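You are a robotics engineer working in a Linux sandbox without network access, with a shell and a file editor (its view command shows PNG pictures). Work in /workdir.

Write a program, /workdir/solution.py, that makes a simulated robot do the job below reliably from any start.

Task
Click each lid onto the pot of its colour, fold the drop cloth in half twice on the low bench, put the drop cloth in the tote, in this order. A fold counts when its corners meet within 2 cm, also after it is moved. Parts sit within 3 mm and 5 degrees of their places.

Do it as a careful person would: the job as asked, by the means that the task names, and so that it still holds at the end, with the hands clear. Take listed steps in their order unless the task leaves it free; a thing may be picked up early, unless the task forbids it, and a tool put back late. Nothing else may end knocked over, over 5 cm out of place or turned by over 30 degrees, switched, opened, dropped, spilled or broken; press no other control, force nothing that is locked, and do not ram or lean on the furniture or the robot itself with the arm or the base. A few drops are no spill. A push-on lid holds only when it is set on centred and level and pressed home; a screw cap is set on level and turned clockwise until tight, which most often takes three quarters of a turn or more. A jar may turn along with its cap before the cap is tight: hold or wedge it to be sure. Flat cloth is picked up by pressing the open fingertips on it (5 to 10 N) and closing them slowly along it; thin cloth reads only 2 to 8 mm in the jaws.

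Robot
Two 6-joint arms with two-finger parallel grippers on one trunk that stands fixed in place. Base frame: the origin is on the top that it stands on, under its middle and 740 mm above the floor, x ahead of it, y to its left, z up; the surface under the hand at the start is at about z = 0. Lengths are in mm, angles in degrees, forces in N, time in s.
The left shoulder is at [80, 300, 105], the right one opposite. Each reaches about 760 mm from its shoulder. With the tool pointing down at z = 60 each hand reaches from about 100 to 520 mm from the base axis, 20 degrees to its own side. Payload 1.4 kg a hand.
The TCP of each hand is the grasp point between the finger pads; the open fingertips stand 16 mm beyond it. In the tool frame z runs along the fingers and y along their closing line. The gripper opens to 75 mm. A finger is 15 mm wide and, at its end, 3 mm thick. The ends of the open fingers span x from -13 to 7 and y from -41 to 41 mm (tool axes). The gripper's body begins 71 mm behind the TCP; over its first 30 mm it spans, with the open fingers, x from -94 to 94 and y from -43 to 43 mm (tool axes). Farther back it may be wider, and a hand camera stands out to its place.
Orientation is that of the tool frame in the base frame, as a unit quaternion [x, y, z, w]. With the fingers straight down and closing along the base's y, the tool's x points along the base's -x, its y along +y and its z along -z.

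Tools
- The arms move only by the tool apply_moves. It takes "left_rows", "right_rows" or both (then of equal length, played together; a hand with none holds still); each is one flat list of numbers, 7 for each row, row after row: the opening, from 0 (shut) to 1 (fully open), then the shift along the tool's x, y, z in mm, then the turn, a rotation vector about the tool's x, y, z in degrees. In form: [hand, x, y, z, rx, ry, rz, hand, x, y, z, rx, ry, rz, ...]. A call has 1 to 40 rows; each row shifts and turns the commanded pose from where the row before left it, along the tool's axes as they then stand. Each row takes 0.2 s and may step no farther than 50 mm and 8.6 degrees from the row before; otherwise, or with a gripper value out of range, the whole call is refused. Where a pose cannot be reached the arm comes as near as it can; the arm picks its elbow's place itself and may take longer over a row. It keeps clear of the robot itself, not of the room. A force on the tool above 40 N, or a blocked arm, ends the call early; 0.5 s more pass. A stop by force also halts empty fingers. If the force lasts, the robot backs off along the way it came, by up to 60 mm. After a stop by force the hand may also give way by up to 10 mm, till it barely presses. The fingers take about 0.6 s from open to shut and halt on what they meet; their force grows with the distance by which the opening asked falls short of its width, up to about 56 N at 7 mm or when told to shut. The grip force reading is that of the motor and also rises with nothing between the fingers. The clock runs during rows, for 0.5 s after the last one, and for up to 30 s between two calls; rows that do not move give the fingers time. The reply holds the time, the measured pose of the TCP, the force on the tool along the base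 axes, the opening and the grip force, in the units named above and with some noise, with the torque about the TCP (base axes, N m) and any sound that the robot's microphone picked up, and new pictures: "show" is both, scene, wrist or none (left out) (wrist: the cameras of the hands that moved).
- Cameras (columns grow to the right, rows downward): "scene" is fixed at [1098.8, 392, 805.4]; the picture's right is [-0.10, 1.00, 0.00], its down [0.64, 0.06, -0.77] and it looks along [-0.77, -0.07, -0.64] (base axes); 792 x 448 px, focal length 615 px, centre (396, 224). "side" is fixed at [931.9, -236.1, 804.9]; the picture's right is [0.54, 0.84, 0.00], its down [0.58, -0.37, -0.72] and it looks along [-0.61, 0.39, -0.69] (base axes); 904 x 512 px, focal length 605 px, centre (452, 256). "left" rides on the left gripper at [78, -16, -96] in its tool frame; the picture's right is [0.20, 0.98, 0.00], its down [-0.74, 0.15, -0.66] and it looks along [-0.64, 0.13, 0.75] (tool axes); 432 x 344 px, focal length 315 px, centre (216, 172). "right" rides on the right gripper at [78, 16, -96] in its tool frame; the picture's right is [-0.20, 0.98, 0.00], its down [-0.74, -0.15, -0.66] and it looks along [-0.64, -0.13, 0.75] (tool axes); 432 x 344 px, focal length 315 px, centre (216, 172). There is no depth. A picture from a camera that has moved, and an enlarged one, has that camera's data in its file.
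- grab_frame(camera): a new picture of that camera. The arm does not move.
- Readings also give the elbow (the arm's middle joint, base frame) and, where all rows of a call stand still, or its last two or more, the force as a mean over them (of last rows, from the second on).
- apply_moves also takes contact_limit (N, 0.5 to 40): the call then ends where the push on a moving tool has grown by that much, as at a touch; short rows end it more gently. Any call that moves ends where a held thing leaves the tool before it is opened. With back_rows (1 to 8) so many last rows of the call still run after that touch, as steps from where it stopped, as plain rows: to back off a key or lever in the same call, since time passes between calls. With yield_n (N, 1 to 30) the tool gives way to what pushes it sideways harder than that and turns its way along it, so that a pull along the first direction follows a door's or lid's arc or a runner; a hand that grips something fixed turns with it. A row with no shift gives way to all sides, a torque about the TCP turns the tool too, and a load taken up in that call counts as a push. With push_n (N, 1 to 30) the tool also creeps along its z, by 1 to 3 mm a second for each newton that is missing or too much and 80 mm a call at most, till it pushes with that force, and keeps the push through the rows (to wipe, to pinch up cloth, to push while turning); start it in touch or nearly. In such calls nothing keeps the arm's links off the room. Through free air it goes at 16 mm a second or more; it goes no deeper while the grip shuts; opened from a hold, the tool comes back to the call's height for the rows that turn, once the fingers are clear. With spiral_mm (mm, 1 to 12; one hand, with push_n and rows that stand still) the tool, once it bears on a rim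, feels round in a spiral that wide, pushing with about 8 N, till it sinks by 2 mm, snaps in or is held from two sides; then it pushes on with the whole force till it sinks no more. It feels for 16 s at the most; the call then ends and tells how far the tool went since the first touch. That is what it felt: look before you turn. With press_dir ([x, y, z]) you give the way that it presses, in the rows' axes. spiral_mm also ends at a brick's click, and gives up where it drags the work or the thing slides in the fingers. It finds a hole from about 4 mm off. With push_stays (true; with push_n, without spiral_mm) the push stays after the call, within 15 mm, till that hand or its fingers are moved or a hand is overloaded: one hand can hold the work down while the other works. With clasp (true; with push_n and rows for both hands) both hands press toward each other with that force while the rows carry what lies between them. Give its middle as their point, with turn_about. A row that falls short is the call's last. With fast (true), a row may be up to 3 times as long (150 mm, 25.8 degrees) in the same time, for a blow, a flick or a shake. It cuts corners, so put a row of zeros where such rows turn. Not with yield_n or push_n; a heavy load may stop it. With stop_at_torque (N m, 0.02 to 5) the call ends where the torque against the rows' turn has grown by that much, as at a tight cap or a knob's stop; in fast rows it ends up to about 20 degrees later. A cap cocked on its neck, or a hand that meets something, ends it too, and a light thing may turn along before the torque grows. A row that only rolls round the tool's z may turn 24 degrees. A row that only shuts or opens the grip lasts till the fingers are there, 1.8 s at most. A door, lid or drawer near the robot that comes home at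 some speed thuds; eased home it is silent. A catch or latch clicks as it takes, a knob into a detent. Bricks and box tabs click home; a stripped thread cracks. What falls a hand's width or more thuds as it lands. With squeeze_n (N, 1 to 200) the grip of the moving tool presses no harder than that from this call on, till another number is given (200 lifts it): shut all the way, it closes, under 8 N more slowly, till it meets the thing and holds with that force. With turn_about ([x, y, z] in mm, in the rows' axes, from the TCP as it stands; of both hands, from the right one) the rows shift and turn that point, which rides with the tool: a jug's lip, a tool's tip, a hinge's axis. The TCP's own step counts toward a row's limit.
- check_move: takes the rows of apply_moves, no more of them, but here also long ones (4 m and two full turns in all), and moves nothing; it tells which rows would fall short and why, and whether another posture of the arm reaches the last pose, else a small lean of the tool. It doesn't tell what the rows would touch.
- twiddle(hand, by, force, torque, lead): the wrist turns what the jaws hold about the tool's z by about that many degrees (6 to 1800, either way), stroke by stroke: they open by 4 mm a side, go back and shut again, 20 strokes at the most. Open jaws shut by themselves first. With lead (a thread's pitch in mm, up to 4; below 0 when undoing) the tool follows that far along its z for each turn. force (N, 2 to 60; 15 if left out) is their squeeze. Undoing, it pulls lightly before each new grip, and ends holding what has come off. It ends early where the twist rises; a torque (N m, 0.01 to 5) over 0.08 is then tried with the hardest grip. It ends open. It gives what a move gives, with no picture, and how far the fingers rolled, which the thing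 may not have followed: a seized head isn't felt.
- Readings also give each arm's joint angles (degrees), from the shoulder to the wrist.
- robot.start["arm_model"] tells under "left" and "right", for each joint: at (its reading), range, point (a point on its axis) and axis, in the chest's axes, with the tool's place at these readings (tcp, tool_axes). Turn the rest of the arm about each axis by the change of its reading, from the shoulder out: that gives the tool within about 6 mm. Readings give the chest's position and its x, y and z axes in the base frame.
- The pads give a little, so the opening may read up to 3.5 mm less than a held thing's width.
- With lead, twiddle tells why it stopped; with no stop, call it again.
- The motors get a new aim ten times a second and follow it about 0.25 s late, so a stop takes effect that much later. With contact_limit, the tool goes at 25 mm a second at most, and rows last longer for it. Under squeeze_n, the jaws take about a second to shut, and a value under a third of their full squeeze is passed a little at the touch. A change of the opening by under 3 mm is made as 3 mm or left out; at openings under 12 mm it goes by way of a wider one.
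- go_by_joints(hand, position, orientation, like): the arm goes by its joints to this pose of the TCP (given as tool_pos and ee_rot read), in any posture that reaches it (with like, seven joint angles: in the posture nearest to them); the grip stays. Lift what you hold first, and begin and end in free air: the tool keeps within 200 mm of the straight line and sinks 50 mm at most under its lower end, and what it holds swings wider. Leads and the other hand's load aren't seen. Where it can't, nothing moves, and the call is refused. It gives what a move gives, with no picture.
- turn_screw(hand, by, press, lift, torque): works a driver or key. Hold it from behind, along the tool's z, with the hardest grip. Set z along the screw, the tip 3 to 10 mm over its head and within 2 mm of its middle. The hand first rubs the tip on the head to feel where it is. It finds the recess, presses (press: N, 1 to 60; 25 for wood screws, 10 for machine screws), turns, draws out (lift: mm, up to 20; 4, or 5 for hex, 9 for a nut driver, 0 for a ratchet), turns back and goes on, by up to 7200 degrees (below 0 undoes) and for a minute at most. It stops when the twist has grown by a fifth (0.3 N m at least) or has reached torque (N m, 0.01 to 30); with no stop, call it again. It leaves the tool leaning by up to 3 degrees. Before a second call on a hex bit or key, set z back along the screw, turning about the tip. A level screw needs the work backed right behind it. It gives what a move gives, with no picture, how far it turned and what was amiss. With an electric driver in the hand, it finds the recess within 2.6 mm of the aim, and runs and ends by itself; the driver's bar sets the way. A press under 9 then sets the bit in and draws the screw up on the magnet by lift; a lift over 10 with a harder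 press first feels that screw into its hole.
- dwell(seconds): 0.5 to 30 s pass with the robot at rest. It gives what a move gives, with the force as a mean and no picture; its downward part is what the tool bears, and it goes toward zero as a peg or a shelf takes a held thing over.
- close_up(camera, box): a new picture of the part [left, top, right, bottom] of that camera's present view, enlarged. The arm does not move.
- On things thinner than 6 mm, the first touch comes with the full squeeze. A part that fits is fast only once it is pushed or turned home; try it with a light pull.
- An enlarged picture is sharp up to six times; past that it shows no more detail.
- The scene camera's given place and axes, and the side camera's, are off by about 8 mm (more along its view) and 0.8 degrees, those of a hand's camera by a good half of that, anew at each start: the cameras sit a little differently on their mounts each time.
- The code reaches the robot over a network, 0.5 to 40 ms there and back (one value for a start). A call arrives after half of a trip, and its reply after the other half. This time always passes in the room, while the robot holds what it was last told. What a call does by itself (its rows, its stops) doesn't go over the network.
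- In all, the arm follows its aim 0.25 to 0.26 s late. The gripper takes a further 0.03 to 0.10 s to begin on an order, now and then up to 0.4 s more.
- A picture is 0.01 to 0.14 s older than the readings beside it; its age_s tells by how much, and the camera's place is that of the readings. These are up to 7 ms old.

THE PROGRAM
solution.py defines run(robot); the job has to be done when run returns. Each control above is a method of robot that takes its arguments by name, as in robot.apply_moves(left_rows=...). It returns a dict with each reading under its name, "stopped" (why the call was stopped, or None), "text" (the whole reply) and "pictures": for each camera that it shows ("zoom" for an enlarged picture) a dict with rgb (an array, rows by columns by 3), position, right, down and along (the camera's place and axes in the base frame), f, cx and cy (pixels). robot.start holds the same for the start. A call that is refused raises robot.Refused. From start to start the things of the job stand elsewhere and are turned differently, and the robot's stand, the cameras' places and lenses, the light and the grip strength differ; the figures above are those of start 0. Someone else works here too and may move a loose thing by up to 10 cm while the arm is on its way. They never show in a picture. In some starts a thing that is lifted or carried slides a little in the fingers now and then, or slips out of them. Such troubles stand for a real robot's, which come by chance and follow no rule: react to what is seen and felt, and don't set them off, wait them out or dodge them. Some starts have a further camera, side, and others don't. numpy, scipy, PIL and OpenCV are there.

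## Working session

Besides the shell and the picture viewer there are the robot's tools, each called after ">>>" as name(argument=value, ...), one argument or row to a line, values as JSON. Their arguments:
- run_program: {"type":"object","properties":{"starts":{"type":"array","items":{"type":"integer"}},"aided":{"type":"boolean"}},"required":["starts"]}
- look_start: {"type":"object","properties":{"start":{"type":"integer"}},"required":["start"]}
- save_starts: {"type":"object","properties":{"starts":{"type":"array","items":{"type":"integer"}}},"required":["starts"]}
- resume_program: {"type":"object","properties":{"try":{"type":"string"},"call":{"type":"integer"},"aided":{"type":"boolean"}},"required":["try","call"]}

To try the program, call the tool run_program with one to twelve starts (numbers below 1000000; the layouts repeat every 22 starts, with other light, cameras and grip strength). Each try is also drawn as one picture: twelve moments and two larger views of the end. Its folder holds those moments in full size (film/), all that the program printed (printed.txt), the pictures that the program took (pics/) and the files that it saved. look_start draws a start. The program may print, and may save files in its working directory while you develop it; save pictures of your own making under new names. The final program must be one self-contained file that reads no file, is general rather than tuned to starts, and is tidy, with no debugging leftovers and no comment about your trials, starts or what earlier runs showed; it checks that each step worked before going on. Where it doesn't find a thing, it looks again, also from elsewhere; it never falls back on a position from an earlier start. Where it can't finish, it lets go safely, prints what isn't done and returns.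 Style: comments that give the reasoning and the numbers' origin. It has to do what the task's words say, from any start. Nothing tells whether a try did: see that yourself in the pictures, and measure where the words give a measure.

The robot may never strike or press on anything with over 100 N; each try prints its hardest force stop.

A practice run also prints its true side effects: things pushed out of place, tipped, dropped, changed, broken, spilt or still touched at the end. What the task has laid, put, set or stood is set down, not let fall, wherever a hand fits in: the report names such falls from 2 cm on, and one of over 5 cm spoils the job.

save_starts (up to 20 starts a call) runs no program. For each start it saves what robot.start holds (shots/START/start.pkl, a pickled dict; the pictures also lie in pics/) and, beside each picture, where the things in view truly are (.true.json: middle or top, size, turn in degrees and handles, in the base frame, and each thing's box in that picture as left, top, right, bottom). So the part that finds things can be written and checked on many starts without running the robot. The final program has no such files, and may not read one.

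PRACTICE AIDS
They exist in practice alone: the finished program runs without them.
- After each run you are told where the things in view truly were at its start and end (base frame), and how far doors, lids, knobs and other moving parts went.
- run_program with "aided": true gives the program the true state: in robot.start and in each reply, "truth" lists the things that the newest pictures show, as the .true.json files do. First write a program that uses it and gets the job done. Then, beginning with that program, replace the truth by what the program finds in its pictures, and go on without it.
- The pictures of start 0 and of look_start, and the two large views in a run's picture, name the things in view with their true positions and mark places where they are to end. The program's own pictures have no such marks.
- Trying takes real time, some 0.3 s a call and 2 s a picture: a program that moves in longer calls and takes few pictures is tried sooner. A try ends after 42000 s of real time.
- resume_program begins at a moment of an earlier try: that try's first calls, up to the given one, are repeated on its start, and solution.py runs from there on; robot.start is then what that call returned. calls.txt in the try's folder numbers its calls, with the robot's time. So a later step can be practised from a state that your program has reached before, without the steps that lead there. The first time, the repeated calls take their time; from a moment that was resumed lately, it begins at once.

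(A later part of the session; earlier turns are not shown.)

View /workdir/view/a.png

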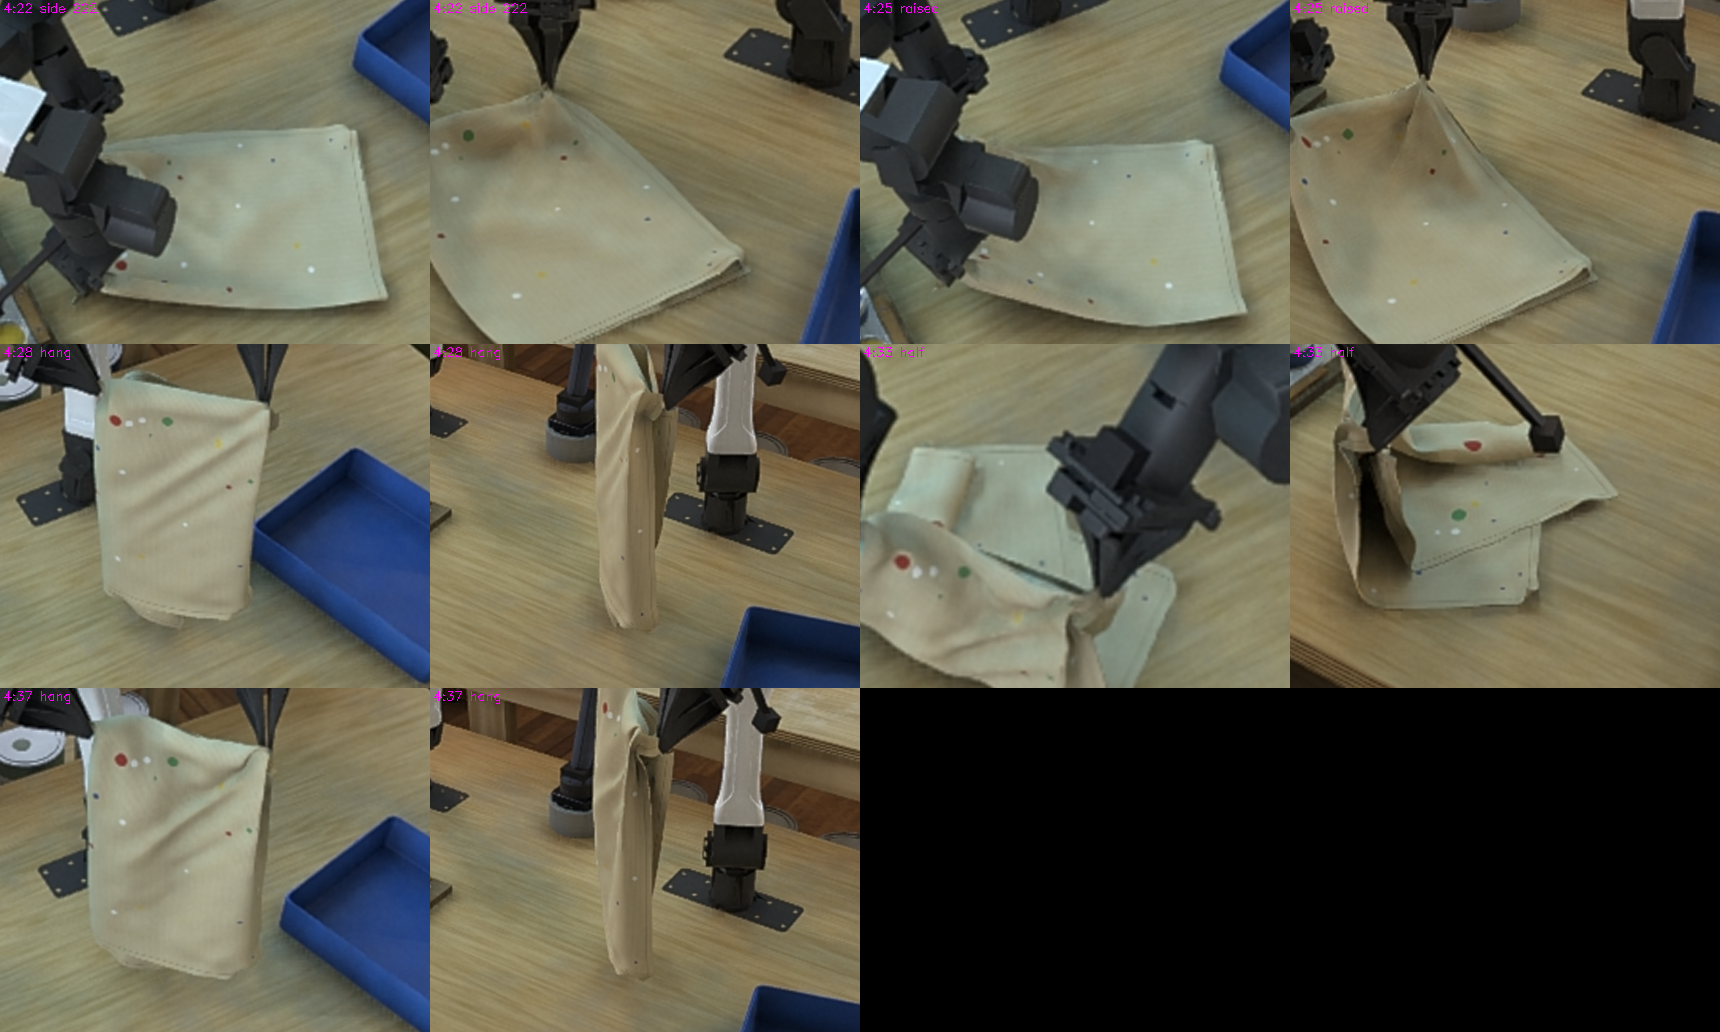

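```bash
cd /workdir/dev && python3 - <<'EOF'
from kept import *
ims=[]
for s in shots('050'):
    if s.hand or 'hang' not in s.tag: continue
    P=s.corners;u=s.pixel(P);c=(u.min(0)+u.max(0))/2-[30,0];W=430;H=760;k=4.0*s.mm_per_pixel(P.mean(0))/2.1
    M=np.array([[k,0,W/2-k*c[0]],[0,k,H/2-k*c[1]]])
    im=cv2.warpAffine(s.rgb,M,(W,H),flags=cv2.INTER_CUBIC)
    for i,p in enumerate(u):
        q=(M@[*p,1]).astype(int);cv2.circle(im,tuple(q),3,(255,0,0),1);cv2.putText(im,str(i),tuple(q+[6,6*(i-1)]),0,.5,(255,0,0),1)
    ims.append(label(im,s.name))
sheet(ims,4,'/workdir/view/a.png')
EOF
```

```text
(no output)
```

View /workdir/view/a.png

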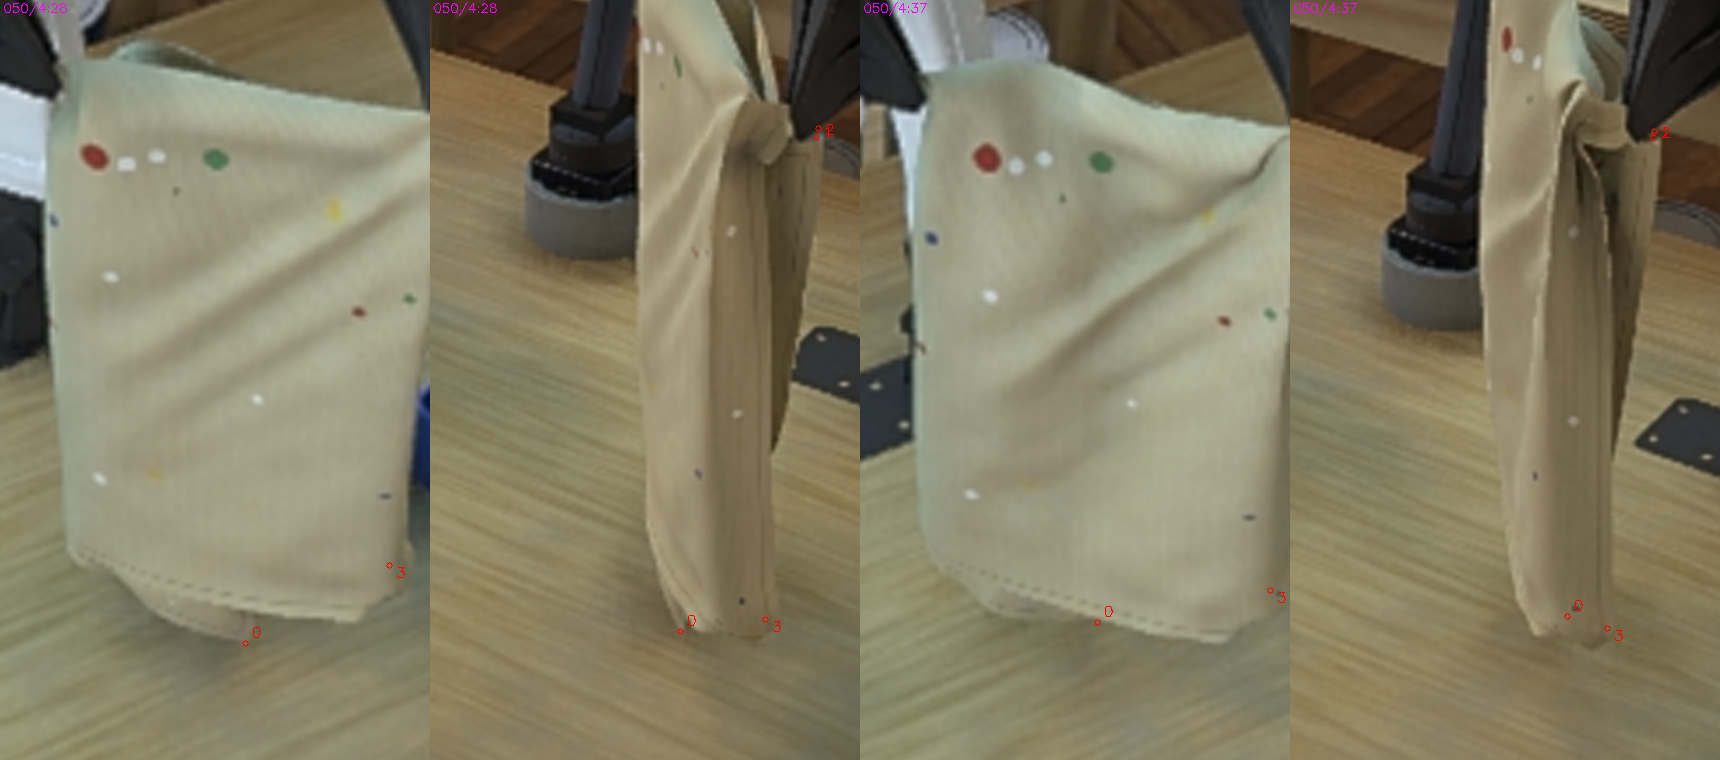

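```bash
cd /workdir && cp -r src bak/src_050 && cat dev/zf.py | head -40; cat dev/kept.py; grep -n "def dip" -A22 src/e_lids.py; grep -n "def park" -A28 src/*.py; cat dev/pl.py; cat mk.sh
```

```text
"""zf.py RUN regex cols [half px]: hand shots zoomed on the fingertips, true corners drawn"""
from kept import *
import re
cols=int(sys.argv[3]);half=float(sys.argv[4]) if len(sys.argv)>4 else 70;W=1680//cols
ims=[]
for s in shots(sys.argv[1]):
    t='%s %s'%(s.name,s.tag)
    if not s.hand or not re.search(sys.argv[2],t): continue
    c=np.array([216,110]);z=W/2/half
    im=cv2.warpAffine(s.rgb,np.array([[z,0,W/2-z*c[0]],[0,z,W/2-z*c[1]]]),(W,W),flags=cv2.INTER_CUBIC)
    if s.corners is not None:
      u=s.pixel(np.array(s.corners,float))
      for j in range(4):
        p=tuple(map(int,np.clip((u[j]-c)*z+W/2,-99,999)));cv2.circle(im,p,3,(255,0,0),1);cv2.putText(im,str(j),(p[0]+4,p[1]),0,.4,(255,0,0),1)
    ims.append(label(im,t[4:]))
print(len(ims));sheet(ims,cols,'/workdir/view/a.png')
import sys,glob,pickle,numpy as np,cv2
sys.path.insert(0,'/workdir/dev')
import lib
from cam import sheet
np.set_printoptions(precision=1,suppress=True,linewidth=170)
def shots(pat):
    out=[]
    for f in sorted(glob.glob('/workdir/runs/'+pat+'*/kept.pkl')):
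        h=open(f,'rb')
        while True:
            try: d=pickle.load(h)
            except EOFError: break
            s=lib.Shot.__new__(lib.Shot);s.__dict__.update(d);s.size=np.array(s.rgb.shape[1::-1])
            s.hidden=np.unpackbits(d['hidden'])[:s.size.prod()].reshape(s.rgb.shape[:2]);s.name=f.split('/')[-2].replace('_start','/')+':%d'%s.call
            out.append(s)
    return out
def label(im,t): cv2.putText(im,t,(3,12),0,.42,(255,0,255),1);return im
127:    def dip(self, arm, depth):
128-        """Lowers the hand by the shoulder alone. That arc is nearly upright, and no other
129-        joint stirs in its friction."""
130-        step = depth / -arm.jacobian(arm.q, arm.tip)[2, 1]
131-        lead = np.sign(depth) * arm.friction(arm.q)[1]
132-        aim = arm.aim + np.eye(6)[1] * (step + lead - arm.lead[1])
133-        arm.lead[1] = lead
134-        self.send({arm: np.linspace(arm.aim, aim, 6)[1:]})
135-
136-    def set_lid_on(self, arm, held, pot, yaw):
137-        """Centres the lid just above the rim and lets it down, till it drops over the rim."""
138-        for _ in range(5):
139-            for _ in range(6):
140-                shift = self.off_pot(arm, held, pot) + 3.5 * UP
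141-                tilt = norm(held.axes[:2, 2])
142-                if tilt > 3.2 * DEG or norm(shift) > 7:
143-                    self.straight(arm, *held.level_at(held.place + shift + UP, yaw), speed=30)
144-                elif norm(shift[:2]) > 0.9 or abs(shift[2]) > 2.5:
145-                    self.settle(arm, arm.tip + shift * [1, 1, abs(shift[2]) > 1.5], 0.6)
146-                else:
147-                    break
148-            self.dip(arm, 3.5 - shift[2] + SINK + 6)
149-            if self.off_pot(arm, held, pot)[2] > SINK / 2:
src/d_survey.py:193:    def park(self, points, arms=None):
src/d_survey.py-194-        """Draws the arms in, out of the fixed cameras' way to these points."""
src/d_survey.py-195-        for arm in arms or self.arms:
src/d_survey.py-196-            yaws, postures = grid(np.arange(0, 121, 15) * arm.side, np.arange(3))
src/d_survey.py-197-            bends = np.array([[-32, 12, -10], [-12, -8, -10], [15, -20, -10]])[postures]
src/d_survey.py-198-            q = arm.true_angles(np.c_[yaws, bends, 0 * yaws, 0 * yaws] * DEG)
src/d_survey.py-199-            q = np.vstack([arm.q, q[self.is_free(arm, q)]])
src/d_survey.py-200-            cost = self.blocked(arm, q, points) + 0.012 * norm(q - arm.q)
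src/d_survey.py-201-            cost += (arm.forward(q)[0][:, 2] < 135) | (q[:, 0] * arm.side < -5 * DEG)
src/d_survey.py-202-            for k in np.argsort(cost)[:12]:
src/d_survey.py-203-                if k == 0:
src/d_survey.py-204-                    break
src/d_survey.py-205-                path = self.route(arm, q[k])
src/d_survey.py-206-                if path is not None and self.follow({arm: path}, 260):
src/d_survey.py-207-                    break
src/d_survey.py-208-
src/d_survey.py-209-    # -- calibration ----------------------------------------------------------
src/d_survey.py-210-
src/d_survey.py-211-    def refit(self, rounds=3):
src/d_survey.py-212-        unknowns = {u: None for s in self.sightings for u in (*s.shot.twists, *s.body.twists)}
src/d_survey.py-213-        if unknowns:
src/d_survey.py-214-            adjust(self.sightings, list(unknowns), rounds)
src/d_survey.py-215-
src/d_survey.py-216-    def align(self, shot, reach, others=()):
src/d_survey.py-217-        """Lays a new picture on the known things, from up to so many mm off. Gives the
src/d_survey.py-218-        sightings that fit, and leaves the shot's own pose there."""
src/d_survey.py-219-        own = shot.play if isinstance(shot, HandShot) else shot.errors
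src/d_survey.py-220-        give, before = own.give, own.value.copy()
src/d_survey.py-221-        if isinstance(shot, HandShot):
# planners on saved states
import sys,pickle,glob,time,numpy as np
import lib
np.set_printoptions(precision=0,suppress=True,linewidth=170)
def state(pat,kind,name='state'):
    class U(pickle.Unpickler):
        def persistent_load(s,n): return None if n=='robot' else getattr(lib,n)
    d=U(open(glob.glob('/workdir/runs/%s/%s.pkl'%(pat,name))[0],'rb')).load()
    m=kind.__new__(kind);m.__dict__.update(d);m.__dict__.setdefault('lid_side',np.array([0,-1.,0]));m.things=m.bodies
    return m
if __name__=='__main__':
  for st in (1,5,11,15,16,18,31):
    m=state('035_start%d'%st,lib.Spreader);print(st,m.board_pose[0],m.middle,m.near.name);t=time.time()
    for f in (lambda:m.plan_tail(m.near,m.far,530),lambda:m.plan_tail(m.far,m.near,560),m.plan_flaps):
        try: f()
        except lib.Trouble as e: print(e)
    print(time.time()-t)
cd /workdir; cat exp/util.py - > exp/_x.py; python3 build.py exp/_x.py
```

```bash
cd /workdir && cat > exp/lab_flip.py <<'EOF'
def plan_release(m,arm,tip,side,fence,yaw0):
    off,lean,swing=grid(np.arange(-90,91,10),np.arange(-30,61,10),np.arange(-50,51,10))
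    tools=tool_axes(yaw0+off*DEG,lean*DEG,swing*DEG)
    q=arm.for_tip(tip,tools)
    spheres=arm.hand_bulk(40)
    bulge=((unit(fence)@tools)@(spheres[:,:3]-TIP).T+spheres[:,3]).max(-1)
    cost=(np.abs(off)/10+np.hypot(lean,swing)/20+5*tools[:,:,2]@along(side.yaw)+shortfall(arm.room_in_joints(q)/DEG,12,4)
          +shortfall(norm(fence)/2-bulge,32,20)/2+shortfall(m.clearance(arm,q,40,touch=30),25,10)/3)
    k=cost.argmin();note('release',arm.name,cost[k],off[k],lean[k],swing[k],q[k]/DEG)
    return tools[k]
def take_side(m,arm,corner,side,way,back,front,inset,fence):
    opening=front-back
    def spot(c): return c.place+(front+back)/2*along(side.yaw)+way*inset*(side(0,1)-side(0))
    tool=m.plan_touch(arm,spot(corner),side.yaw-side.side*np.pi/2,opening=opening,spread=15,both_ways=True,fence=fence)
    m.set_jaws({arm:opening},2)
    for _ in range(2):
        m.among(m.drapes(35),lambda:m.travel(arm,arm.for_tip(spot(corner)+42*UP,tool)))
        seen=m.chart(m.hand_shot(arm),corner.place,80,.75).stack(corner,40)
        moved=norm(seen.place-corner.place);corner=seen
        if moved<25: break
    m.squeeze_on(arm,spot(corner),tool);arm.hold=Hold(arm,corner)
    keep(m,m.hand_shot(arm),'shut')
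    return corner
def main(robot):
    m=load(robot,'049_start4',Folder,'once');m.take(robot.start)
    lower=m.lower;far,near=m.far,m.near
    frame=m.frame_of({arm:c.place for arm,c in lower.items()})
    L=norm(lower[far].place-lower[near].place)
    m.among(m.drapes(50),lambda:m.park(frame(0)[None],[far]))
    side=m.side_of(frame);x=side(0,190)-side(0)
    pair=take_side(m,near,Corner(frame(0),m.inward(near,side)),side,-1,*NEAR,-x)
    bend=take_side(m,far,Corner(side(0),m.inward(far,side)),side,1,*FAR,x)
    see(m,'side')
    c=along(side.yaw);start={a:at_height(a.tip,0) for a in m.arms}
    yaws={a:yaw_of(a.pose[1]) for a in m.arms}
    def go(stops,**k): m.carry({a:[start[a]+s*c+z*UP for s,z in stops] for a in (far,near)},**k)
    go([(0,50)],speed=80);see(m,'raised')
    for a in m.arms: keep(m,m.hand_shot(a),'raised')
    go([(-30,170)],speed=100);see(m,'dragged')
    t=truth_corners(m);target=t[t[:,2].argsort()[0]]
    end=(target-start[near])@c;fold=end-L/2;note('end',end)
    wishes={a:plan_release(m,a,start[a]+(end-25)*c+20*UP,side,x*(1 if a is far else -1),yaws[a]) for a in m.arms}
    go([(fold+15,L/2-30),(end-60,55)],speed=100,wishes=wishes);see(m,'over')
    for a in m.arms: keep(m,m.hand_shot(a),'over')
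    go([(end-25,22)],speed=60,rest=1);see(m,'placed')
    for a in m.arms: keep(m,m.hand_shot(a),'placed');note('tip',a.name,a.tip,side.measure(a.tip))
    m.set_jaws({a:40 for a in m.arms},2);m.wait(near,3);see(m,'opened')
    for a in m.arms: keep(m,m.hand_shot(a),'opened')
    go([(end-10,30),(end,60)],speed=60,rest=1)
    for a in m.arms: keep(m,m.hand_shot(a),'left');a.hold=None
    m.carry({a:[at_height(a.tip,120)] for a in m.arms})
    m.among(m.drapes(50),lambda:m.park(np.array([side(end,0),side(end,220),side(fold,0),side(fold,220)])))
    see(m,'folded');note([side.measure(p) for p in truth_corners(m)])
    m.side=side;save(m,'twice')
EOF
(echo "NEAR=(-3,37,16);FAR=(-3,37,16)"; cat exp/lab_flip.py) | sh mk.sh; python3 -c "import ast;ast.parse(open('solution.py').read())"
```

```text
(no output)
```

>>> resume_program(
  try="049_start4",
  call=547,
  aided=true,
)

```text
start 4: the program crashed; ended at 902 s after 10 calls; force stops 0; side effects: drop cloth is still touched; picture: runs/051_start4/film.png
truly, at the start (base frame, mm): pot lid middle [443.0, -173.0, 19.0], turned 68.0 degrees; pot lid middle [553.0, -191.0, 19.0], turned 103.0 degrees; pot lid middle [295.0, -189.0, 19.0], turned 90.0 degrees; pot lid middle [365.0, -215.0, 19.0], turned -74.0 degrees; drop cloth middle [460.0, 177.0, 26.0], its own corners [[374.0, 268.0, 1.0], [449.0, 180.0, 1.0], [391.0, 42.0, 1.0], [525.0, 179.0, 1.0]], 17% lying open; low bench top [250.0, 230.0, 0.0], turned 90.0 degrees; tote top [398.0, 597.0, 4.0], turned 105.0 degrees; paint pot board middle [415.0, -135.0, 9.0], turned 90.0 degrees; paint pot strip middle [415.0, -99.0, 33.0], turned 90.0 degrees; tote middle [398.0, 597.0, 30.0], turned 105.0 degrees
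truly, at the end (base frame, mm): pot lid middle [443.0, -173.0, 19.0], turned 68.0 degrees; pot lid middle [553.0, -191.0, 19.0], turned 103.0 degrees; pot lid middle [295.0, -189.0, 19.0], turned 90.0 degrees; pot lid middle [365.0, -215.0, 19.0], turned -74.0 degrees; drop cloth middle [397.0, 192.0, 3.0], its own corners [[365.0, 399.0, 1.0], [222.0, 74.0, 2.0], [217.0, 79.0, 7.0], [371.0, 390.0, 3.0]], 49% lying open; low bench top [250.0, 230.0, 0.0], turned 90.0 degrees; tote top [398.0, 597.0, 4.0], turned 105.0 degrees; paint pot board middle [415.0, -135.0, 9.0], turned 90.0 degrees; paint pot strip middle [415.0, -99.0, 33.0], turned 90.0 degrees
Traceback (most recent call last):
  File "solution.py", line 2824, in run
    main(robot if type(robot).__name__ == 'Replay' else Recorder(robot))
    ~~~~^^^^^^^^^^^^^^^^^^^^^^^^^^^^^^^^^^^^^^^^^^^^^^^^^^^^^^^^^^^^^^^^
  File "solution.py", line 2903, in main
    bend=take_side(m,far,Corner(side(0),m.inward(far,side)),side,1,*FAR,x)
  File "solution.py", line 2885, in take_side
    tool=m.plan_touch(arm,spot(corner),side.yaw-side.side*np.pi/2,opening=opening,spread=15,both_ways=True,fence=fence)
  File "solution.py", line 1722, in plan_touch
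    raise Trouble(f"the cloth lies out of the {arm.name} hand's reach")
<run_path>.Trouble: the cloth lies out of the right hand's reach
```

```bash
cd /workdir/dev && cat ../runs/051_start4/notes.txt | cut -c1-200; cat > pl5.py <<'EOF'
from pl import *
from lib import *
m=state('049_start4',lib.Folder,'once');far,near=m.far,m.near
frame=m.frame_of({a:c.place for a,c in m.lower.items()});side=m.side_of(frame);x=side(0,190)-side(0)
print(side.yaw/DEG,m.board_pose)
for a,p,f in ((near,np.array([219.9,76.7,1])+17*along(side.yaw)-16*unit(x),-x),(far,np.array([421.7,-16.9,1])+17*along(side.yaw)+16*unit(x),x)):
  for yaw in range(-120,180,15):
    out=[]
    for fence in (f,None):
      c,t=m.strain_at_bench(a,p,yaw*DEG,spread=0,opening=40,fence=fence,alone=True);out.append('%.1f lean %.0f'%(c[0],np.arcsin(t[0][:,2]@along(yaw*DEG))/DEG))
    print(a.name,yaw,out)
EOF
python3 pl5.py
```

```text
4: stack 0.73 Corner([221.5  74.3] in 25 angle 90 straight 0.00 hems [9.2 9.9]) expected [226.8  77.3   1. ]
7: pressed [-1.   1.9  2.1] [-2.0, 0.8, 11.5] level 0.62
9: shut [3.5 7.1 3. ] 0.00 45.90
66.21243874797999 (array([ 415., -136.,    0.]), np.float64(-3.1409826084242187))
left -120 ['0.2 lean 10', '0.2 lean 10']
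left -105 ['0.9 lean 15', '0.2 lean 10']
left -90 ['2.8 lean 30', '0.2 lean 10']
left -75 ['2.8 lean 30', '0.2 lean 10']
left -60 ['2.8 lean 30', '0.2 lean 10']
left -45 ['2.1 lean 25', '0.2 lean 10']
left -30 ['1.5 lean 20', '0.2 lean 10']
left -15 ['2.0 lean 20', '0.2 lean 10']
left 0 ['2.1 lean 25', '0.2 lean 10']
left 15 ['2.8 lean 30', '0.2 lean 10']
left 30 ['2.8 lean 30', '0.2 lean 10']
left 45 ['3.0 lean 25', '0.2 lean 10']
left 60 ['0.4 lean 5', '0.4 lean 5']
left 75 ['3.5 lean -20', '3.5 lean -20']
left 90 ['inf lean -20', 'inf lean -20']
left 105 ['inf lean -20', 'inf lean -20']
left 120 ['inf lean -20', 'inf lean -20']
left 135 ['inf lean -20', 'inf lean -20']
left 150 ['inf lean -20', 'inf lean -20']
left 165 ['inf lean -20', 'inf lean -20']
right -120 ['inf lean -20', 'inf lean -20']
right -105 ['inf lean -20', 'inf lean -20']
right -90 ['inf lean -20', 'inf lean -20']
right -75 ['13.7 lean 0', '13.7 lean 0']
right -60 ['6.1 lean 0', '2.3 lean 5']
right -45 ['inf lean -10', '2.1 lean 10']
right -30 ['inf lean -20', '0.2 lean 10']
right -15 ['inf lean -20', '0.2 lean 10']
right 0 ['inf lean -20', '0.2 lean 10']
right 15 ['inf lean -20', '0.2 lean 10']
right 30 ['inf lean -20', '0.2 lean 10']
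right 45 ['1.7 lean 10', '0.2 lean 10']
right 60 ['0.2 lean 10', '0.2 lean 10']
right 75 ['1.0 lean 10', '0.2 lean 10']
right 90 ['7.1 lean 15', '0.2 lean 10']
right 105 ['10.9 lean 20', '0.2 lean 10']
right 120 ['11.0 lean 20', '0.5 lean 10']
right 135 ['13.7 lean 20', '2.3 lean 5']
right 150 ['15.1 lean 15', '1.0 lean 0']
right 165 ['inf lean -20', '10.7 lean -20']
```

```bash
cd /workdir && python3 - <<'EOF'
s=open('exp/lab_flip.py').read()
s=s.replace("""    pair=take_side(m,near,Corner(frame(0),m.inward(near,side)),side,-1,*NEAR,-x)
    bend=take_side(m,far,Corner(side(0),m.inward(far,side)),side,1,*FAR,x)
""","""    pair=m.take_stack(near,Corner(frame(0),m.inward(near,side)),INSET,fence=-x)
    bend=m.take_stack(far,Corner(side(0),m.inward(far,side)),INSET-2,fence=x)
""")
s=s.replace("yaws={a:yaw_of(a.pose[1]) for a in m.arms}","yaws={a:yaw_of(a.pose[1])+TURN[a is near]*DEG for a in m.arms}")
s=s.replace("np.abs(off)/10+","np.abs(off)/5+")
open('exp/lab_flip.py','w').write(s)
EOF
(echo "INSET=18;TURN=(0,-50)"; cat exp/lab_flip.py) | sh mk.sh
cd dev; cat > pl6.py <<'EOF'
from pl import *
from lib import *
exec(open('../exp/lab_flip.py').read())
m=state('049_start4',lib.Folder,'once');far,near=m.far,m.near
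frame=m.frame_of({a:c.place for a,c in m.lower.items()});side=m.side_of(frame);x=side(0,190)-side(0)
for a,p,f,y in ((near,np.array([235,84,1]),-x,-30),(far,np.array([416,0,1]),x,110),(far,np.array([416,0,1]),x,66)):
  for e in (130,160,190):
    plan_release(m,a,p+e*along(side.yaw)+20*UP,side,f,y*DEG)
EOF
python3 pl6.py
```

```text
release left -0.6330649256173144 0 40 -40 [  7.  -1.  47. -47. -54. -52.]
release left -0.6330649256173144 0 40 -40 [ 13.   5.  41. -38. -54. -62.]
release left -0.6330649256173144 0 40 -40 [ 18.  11.  35. -31. -53. -71.]
release right 4.947290614429241 0 40 -10 [ 41.  52. -37. -42.  32.  58.]
release right 8.1429431208737 0 50 -10 [ 39.  56. -40. -49.  41.  54.]
release right 10.436860267204644 -10 50 -10 [ 42.  58. -42. -57.  33.  41.]
release right 5.213915956729007 0 40 0 [ 44.  45. -22. -61.  14.  17.]
release right 5.213915956729007 0 40 0 [ 45.  53. -36. -54.  13.  16.]
release right 7.403686640315346 0 50 10 [ 42.  56. -38. -63.  28.  17.]
```

>>> resume_program(
  try="049_start4",
  call=547,
  aided=true,
)

```text
start 4: the program ran to its end; ended at 953 s after 55 calls; force stops 0; side effects: none; picture: runs/052_start4/film.png
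truly, at the start (base frame, mm): pot lid middle [443.0, -173.0, 19.0], turned 68.0 degrees; pot lid middle [553.0, -191.0, 19.0], turned 103.0 degrees; pot lid middle [295.0, -189.0, 19.0], turned 90.0 degrees; pot lid middle [365.0, -215.0, 19.0], turned -74.0 degrees; drop cloth middle [460.0, 177.0, 26.0], its own corners [[374.0, 268.0, 1.0], [449.0, 180.0, 1.0], [391.0, 42.0, 1.0], [525.0, 179.0, 1.0]], 17% lying open; low bench top [250.0, 230.0, 0.0], turned 90.0 degrees; tote top [398.0, 597.0, 4.0], turned 105.0 degrees; paint pot board middle [415.0, -135.0, 9.0], turned 90.0 degrees; paint pot strip middle [415.0, -99.0, 33.0], turned 90.0 degrees; tote middle [398.0, 597.0, 30.0], turned 105.0 degrees
truly, at the end (base frame, mm): pot lid middle [443.0, -173.0, 19.0], turned 68.0 degrees; pot lid middle [553.0, -191.0, 19.0], turned 103.0 degrees; pot lid middle [295.0, -189.0, 19.0], turned 90.0 degrees; pot lid middle [365.0, -215.0, 19.0], turned -74.0 degrees; drop cloth middle [395.0, 173.0, 7.0], its own corners [[307.0, 279.0, 1.0], [307.0, 263.0, 15.0], [310.0, 276.0, 22.0], [312.0, 270.0, 2.0]], 26% lying open; low bench top [250.0, 230.0, 0.0], turned 90.0 degrees; tote top [398.0, 597.0, 4.0], turned 105.0 degrees; paint pot board middle [415.0, -135.0, 9.0], turned 90.0 degrees; paint pot strip middle [415.0, -99.0, 33.0], turned 90.0 degrees; tote middle [398.0, 597.0, 30.0], turned 105.0 degrees
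saved twice after own call 55
```

```bash
cd /workdir/dev; cat ../runs/052_start4/notes.txt | cut -c1-220; python3 ks.py 052 ' F' 4 430
```

```text
4: stack 0.83 Corner([220.1  76.2] in 25 angle 90 straight 0.00 hems [10.1  3.7]) expected [226.8  77.3   1. ]
4: pinch left Corner([220.1  76.2] in 25 angle 90 straight 0.00 hems [10.1  3.7]) yaw 21.21 lean 30.00
8: pressed [-1.6  0.9  1.3] [-0.9, 3.4, 6.1] level 1.13
10: shut [ 1.4 -4.7  1.4] 2.40 58.80
14: stack 0.92 Corner([425.5 -20.1] in 110 angle 90 straight 0.00 hems [5.5 2. ]) expected [442.8 -17.9   1. ]
14: pinch right Corner([425.5 -20.1] in 110 angle 90 straight 0.00 hems [5.5 2. ]) yaw 81.21 lean 15.00
18: pressed [ 0.6 -0.6  1.7] [-1.4, -1.7, 7.0] level 0.04
20: shut [-1.6  0.1  2.1] 2.00 58.90
23: ## side t=921 [[362, 395, 1], [229, 76, 1], [227, 73, 11], [366, 386, 3]] sides [345  10 342  10] [('l', 1, 11, 2.4, 'r'), ('r', 1, 206, 2.0, 'r')]
23: carry {'right': array([418.5,  -5. ,  50. ]), 'left': array([239.8,  79.3,  50. ])} gap 55.07 clear [26, 30]
26: ## raised t=922 [[361, 392, 1], [227, 81, 48], [225, 78, 57], [365, 382, 3]] sides [341   9 339  10] [('l', 1, 11, 2.4, 'r'), ('r', 1, 206, 2.0, 'r')]
28: carry {'right': array([406.4, -32.4, 170. ]), 'left': array([227.7,  51.8, 170. ])} gap 45.92 clear [67, 28]
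31: ## dragged t=926 [[309, 282, 1], [213, 52, 165], [211, 50, 175], [313, 273, 3]] sides [298  10 299  10] [('l', 1, 14, 2.4, 'r'), ('r', 1, 209, 2.0, 'r')]
31: end 213.42
31: release left -0.57 0 40 -40 [ 17.2   9.8  36.3 -35.1 -53.3 -66.2]
31: release right 7.84 0 50 0 [ 41.9  55.7 -37.1 -61.6  28.6  27.3]
31: carry {'right': array([480.4, 135.4,  55. ]), 'left': array([301.7, 219.6,  55. ])} gap 64.51 clear [56, 20]
34: ## over t=932 [[308, 279, 1], [294, 232, 52], [294, 235, 60], [312, 270, 3]] sides [70  8 69 10] [('l', 1, 12, 2.0, 'r'), ('r', 1, 207, 2.0, 'r')]
36: carry {'right': array([494.5, 167.5,  22. ]), 'left': array([315.8, 251.7,  22. ])} gap 114.27 clear [21, 32]
39: ## placed t=936 [[307, 279, 1], [311, 260, 19], [311, 265, 27], [312, 270, 3]] sides [26  9 24 10] [('l', 1, 10, 2.0, 'r'), ('r', 1, 206, 2.0, 'r')]
40: tip left [314.9 250.5  22.4] [194.  225.2]
41: tip right [495.1 166.3  23.8] [189.6  26.4]
45: ## opened t=940 [[307, 279, 1], [307, 263, 15], [306, 262, 25], [312, 270, 2]] sides [21 10 25 10] [('l', 2, 14, 40.1, 'r'), ('r', 3, 212, 40.1, 'r')]
47: carry {'right': array([504.6, 190.3,  60. ]), 'left': array([325.9, 274.6,  60. ])} gap 110.61 clear [24, 31]
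50: carry {'left': array([323.9, 273.3, 120. ]), 'right': array([510.6, 189.7, 120. ])} gap 114.57 clear [55, 50]
55: ## folded t=953 [[307, 279, 1], [307, 263, 15], [310, 276, 22], [312, 270, 2]] sides [21 15 20 10] []
55: [array([216.9, 244. ]), array([202.3, 237.5]), array([215.4, 240. ]), array([210.7, 235.8])]
14
```

View /workdir/view/a.png

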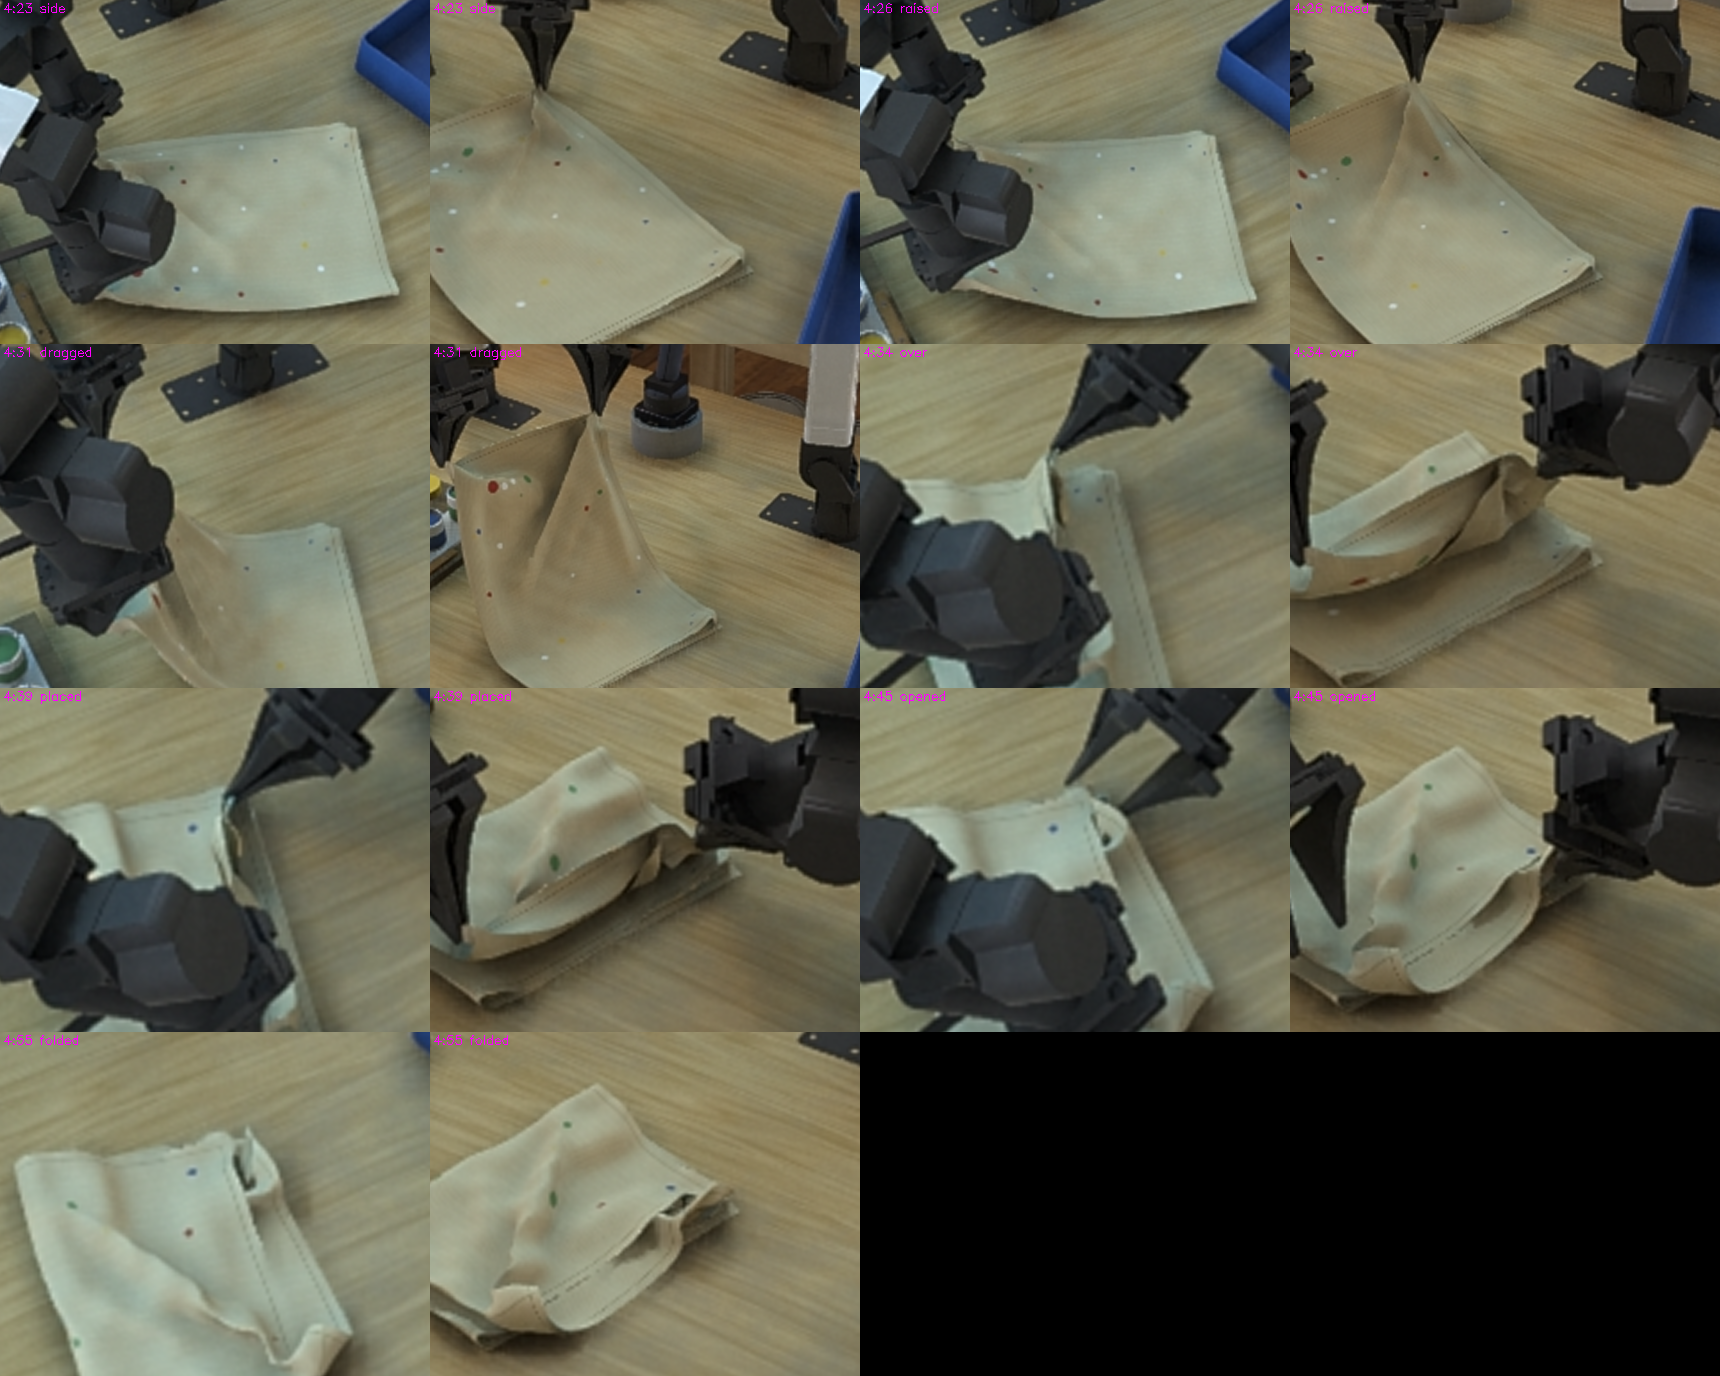

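```bash
cd /workdir/dev && python3 ks.py 052 ' H' 4 430
```

```text
14
```

View /workdir/view/a.png

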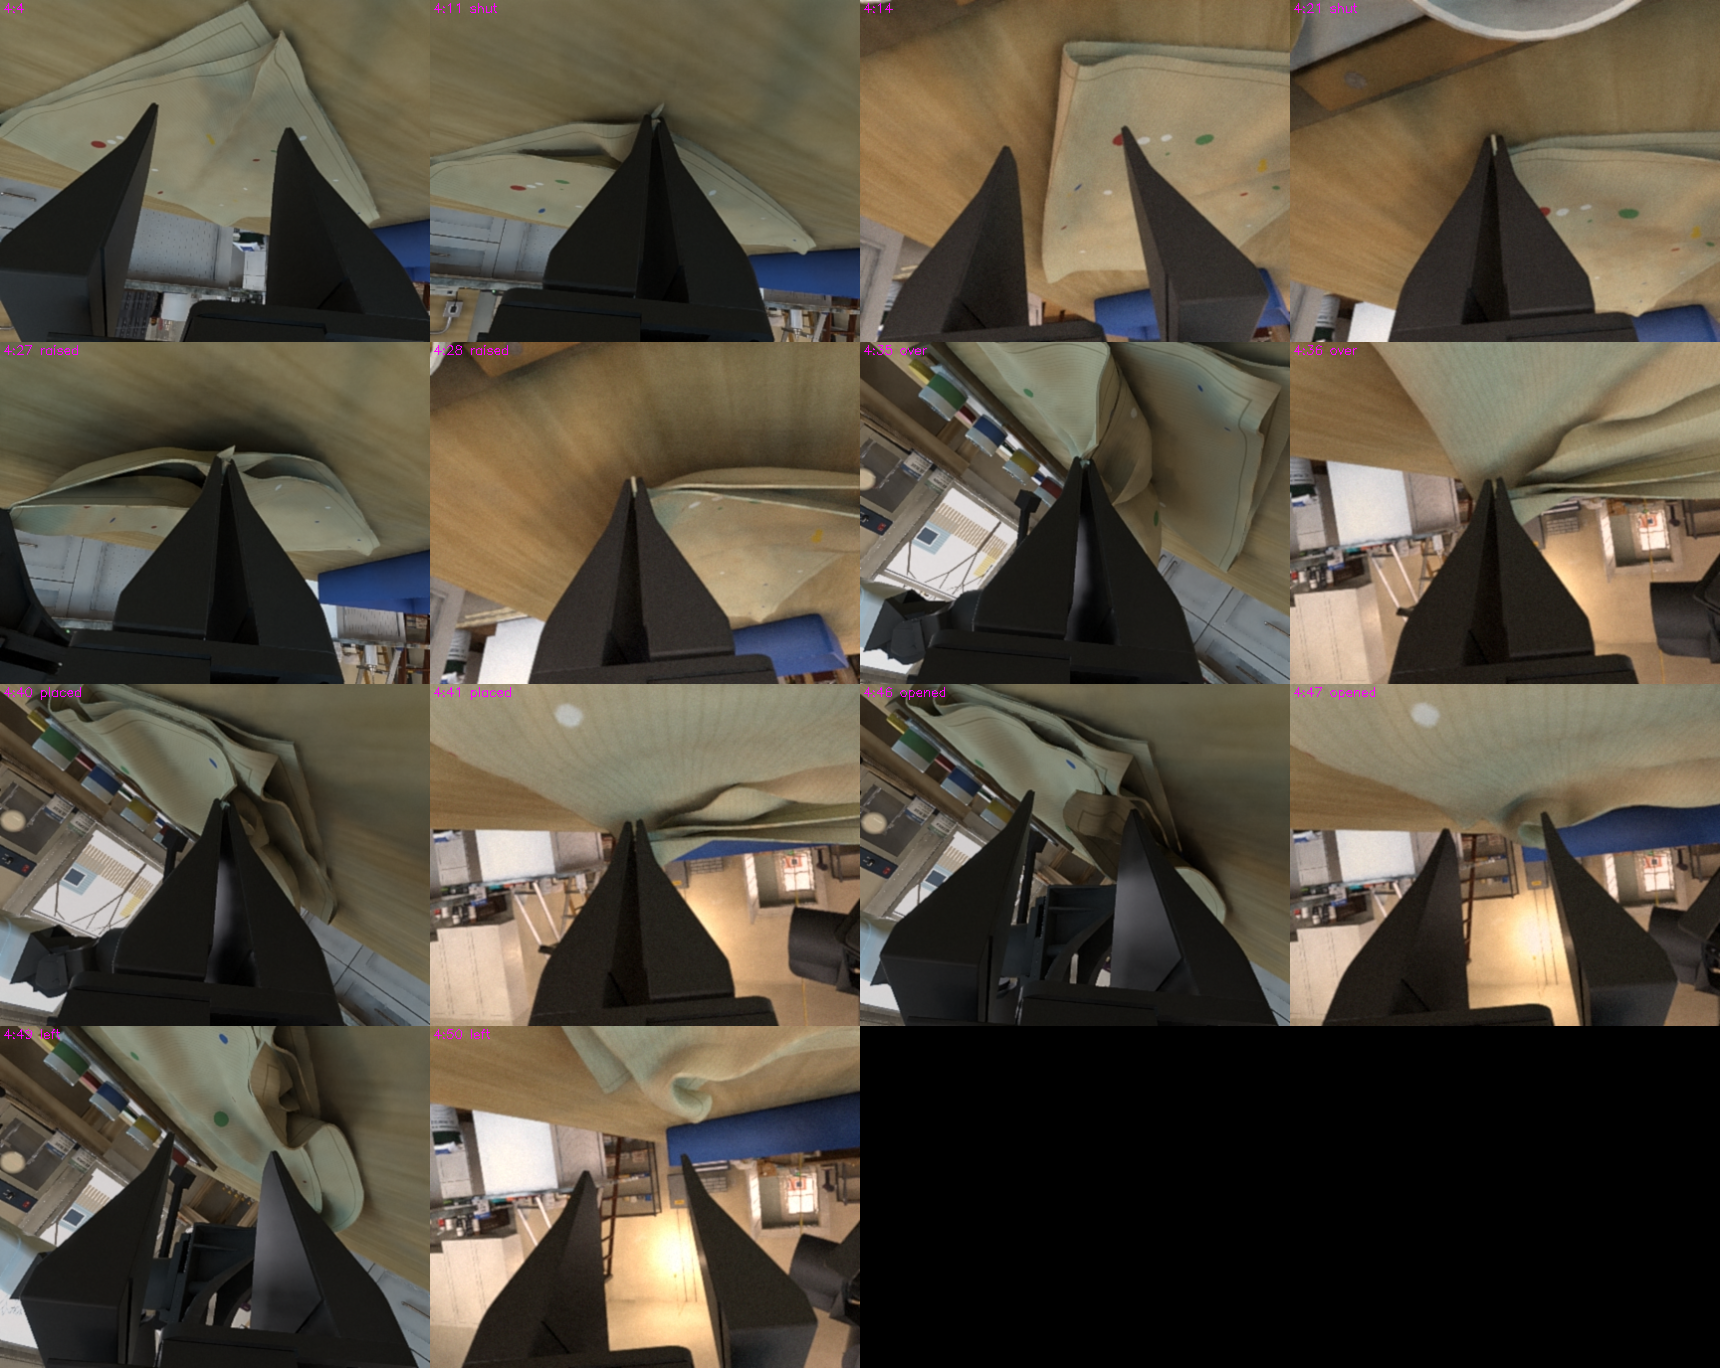

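```bash
cd /workdir && cat > exp/lab_flip.py <<'EOF'
def plan_release(m,arm,tip,fence,yaw0,way):
    off,lean,swing=grid(np.arange(-90,91,10),np.arange(-30,61,10),np.arange(-50,51,10))
    tools=tool_axes(yaw0+off*DEG,lean*DEG,swing*DEG)
    q=np.array([arm.for_tip(tip+k*way,tools) for k in (0,45)])
    spheres=arm.hand_bulk(20)
    bulge=((unit(fence)@tools)@(spheres[:,:3]-TIP).T+spheres[:,3]).max(-1)
    cost=(np.abs(off)/8+np.abs(lean+10)/15+np.abs(swing)/15+shortfall(arm.room_in_joints(q).min(0)/DEG,12,4)
          +shortfall(FENCE[arm is m.near]-bulge,32,20)/2+shortfall(m.clearance(arm,q[0],20,touch=30),25,10)/3)
    k=cost.argmin();note('release',arm.name,cost[k],off[k],lean[k],swing[k],q[0,k]/DEG,'bulge',bulge[k])
    return tools[k]
def inspect(m,places,side):
    m.among(m.drapes(50),lambda:m.park(np.array(places),[m.far]))
    m.set_jaws({m.near:JAW})
    for p in places:
        s=m.look_at(m.near,p,heading(p-m.near.base),m.drapes(50),220)
        if s: keep(m,s,'look')
def main(robot):
    m=load(robot,'049_start4',Folder,'once');m.take(robot.start)
    lower=m.lower;far,near=m.far,m.near
    frame=m.frame_of({arm:c.place for arm,c in lower.items()})
    L=norm(lower[far].place-lower[near].place)
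    m.among(m.drapes(50),lambda:m.park(frame(0)[None],[far]))
    side=m.side_of(frame);x=side(0,190)-side(0)
    pair=m.take_stack(near,Corner(frame(0),m.inward(near,side)),INSET,fence=-x)
    bend=m.take_stack(far,Corner(side(0),m.inward(far,side)),INSET-2,fence=x)
    c=along(side.yaw);start={a:at_height(a.tip,0) for a in m.arms}
    def go(stops,**k): m.carry({a:[start[a]+s*c+z*UP for s,z in stops] for a in (far,near)},**k)
    go([(0,50),(-30,185)],speed=100);see(m,'dragged')
    t=truth_corners(m);target=t[t[:,2].argsort()[0]]
    end=(target-start[near])@c;fold=end-L/2;note('end',end)
    outs={a:side.yaw+(1 if a is near else -1)*side.side*OUT[a is near]*DEG for a in m.arms}
    wishes={a:plan_release(m,a,start[a]+(end-SHORT_BY)*c+HIGH*UP,x*(1 if a is far else -1),outs[a],along(outs[a])) for a in m.arms}
    go([(fold+10,L/2-35),(end-70,55)],speed=100,wishes=wishes)
    go([(end-SHORT_BY,HIGH)],speed=60,rest=1);see(m,'placed')
    for a in m.arms: keep(m,m.hand_shot(a),'placed');note('tip',a.name,a.tip,side.measure(a.tip))
    m.set_jaws({a:OPEN for a in m.arms},2);m.wait(near,2)
    for a in m.arms: keep(m,m.hand_shot(a),'opened')
    m.carry({a:[a.tip+50*along(outs[a])-SINK_BY*UP] for a in m.arms},speed=50,rest=1)
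    for a in m.arms: keep(m,m.hand_shot(a),'pushed');a.hold=None
    m.set_jaws({a:40 for a in m.arms},2)
    m.carry({a:[at_height(a.tip,120)] for a in m.arms})
    inspect(m,[side(end,220),side(end,10)],side)
    m.among(m.drapes(50),lambda:m.park(np.array([side(end,0),side(end,220),side(fold,0),side(fold,220)])))
    see(m,'folded');note([side.measure(p) for p in truth_corners(m)])
    m.side=side;save(m,'twice')
EOF
(echo "INSET=17;OUT=(35,25);FENCE=(130,80);SHORT_BY=36;HIGH=22;OPEN=13;SINK_BY=4"; cat exp/lab_flip.py) | sh mk.sh
cd dev; cat > pl6.py <<'EOF'
from pl import *
from lib import *
exec(open('../exp/_x.py').read())
m=state('049_start4',lib.Folder,'once');far,near=m.far,m.near
frame=m.frame_of({a:c.place for a,c in m.lower.items()});side=m.side_of(frame);x=side(0,190)-side(0)
for e in (130,160,190):
  q={}
  for a,p,f,y in ((near,np.array([235,84,1]),-x,91),(far,np.array([416,0,1]),x,31)):
    t=plan_release(m,a,p+e*along(side.yaw)+20*UP,f,y*DEG,along(y*DEG));q[a]=a.for_tip(p+e*along(side.yaw)+20*UP,t)
  print(m.gap_between(near,q[near],q[far]))
EOF
python3 pl6.py
```

```text
release left 0.6666666666666666 0 -20 0 [  2.  -6.  48. -41. -20.  89.] bulge 44.44004442941551
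release right 4.0 0 40 10 [ 46.  42. -16. -67.   0. -11.] bulge 89.91503683484649
67.72567808054143
release left 0.6666666666666666 0 -20 0 [  9.  -2.  44. -39. -20.  82.] bulge 44.44004442941551
release right 5.745617726746469 0 50 10 [ 48.  42. -10. -83.  -3. -11.] bulge 92.90116457459504
66.70422559053908
release left 0.6666666666666666 0 -20 0 [ 15.   2.  40. -37. -19.  76.] bulge 44.44004442941551
release right 6.956383511749943 0 50 20 [ 45.  48. -19. -81.   9.  -9.] bulge 75.23239521329333
80.36282575689287
```

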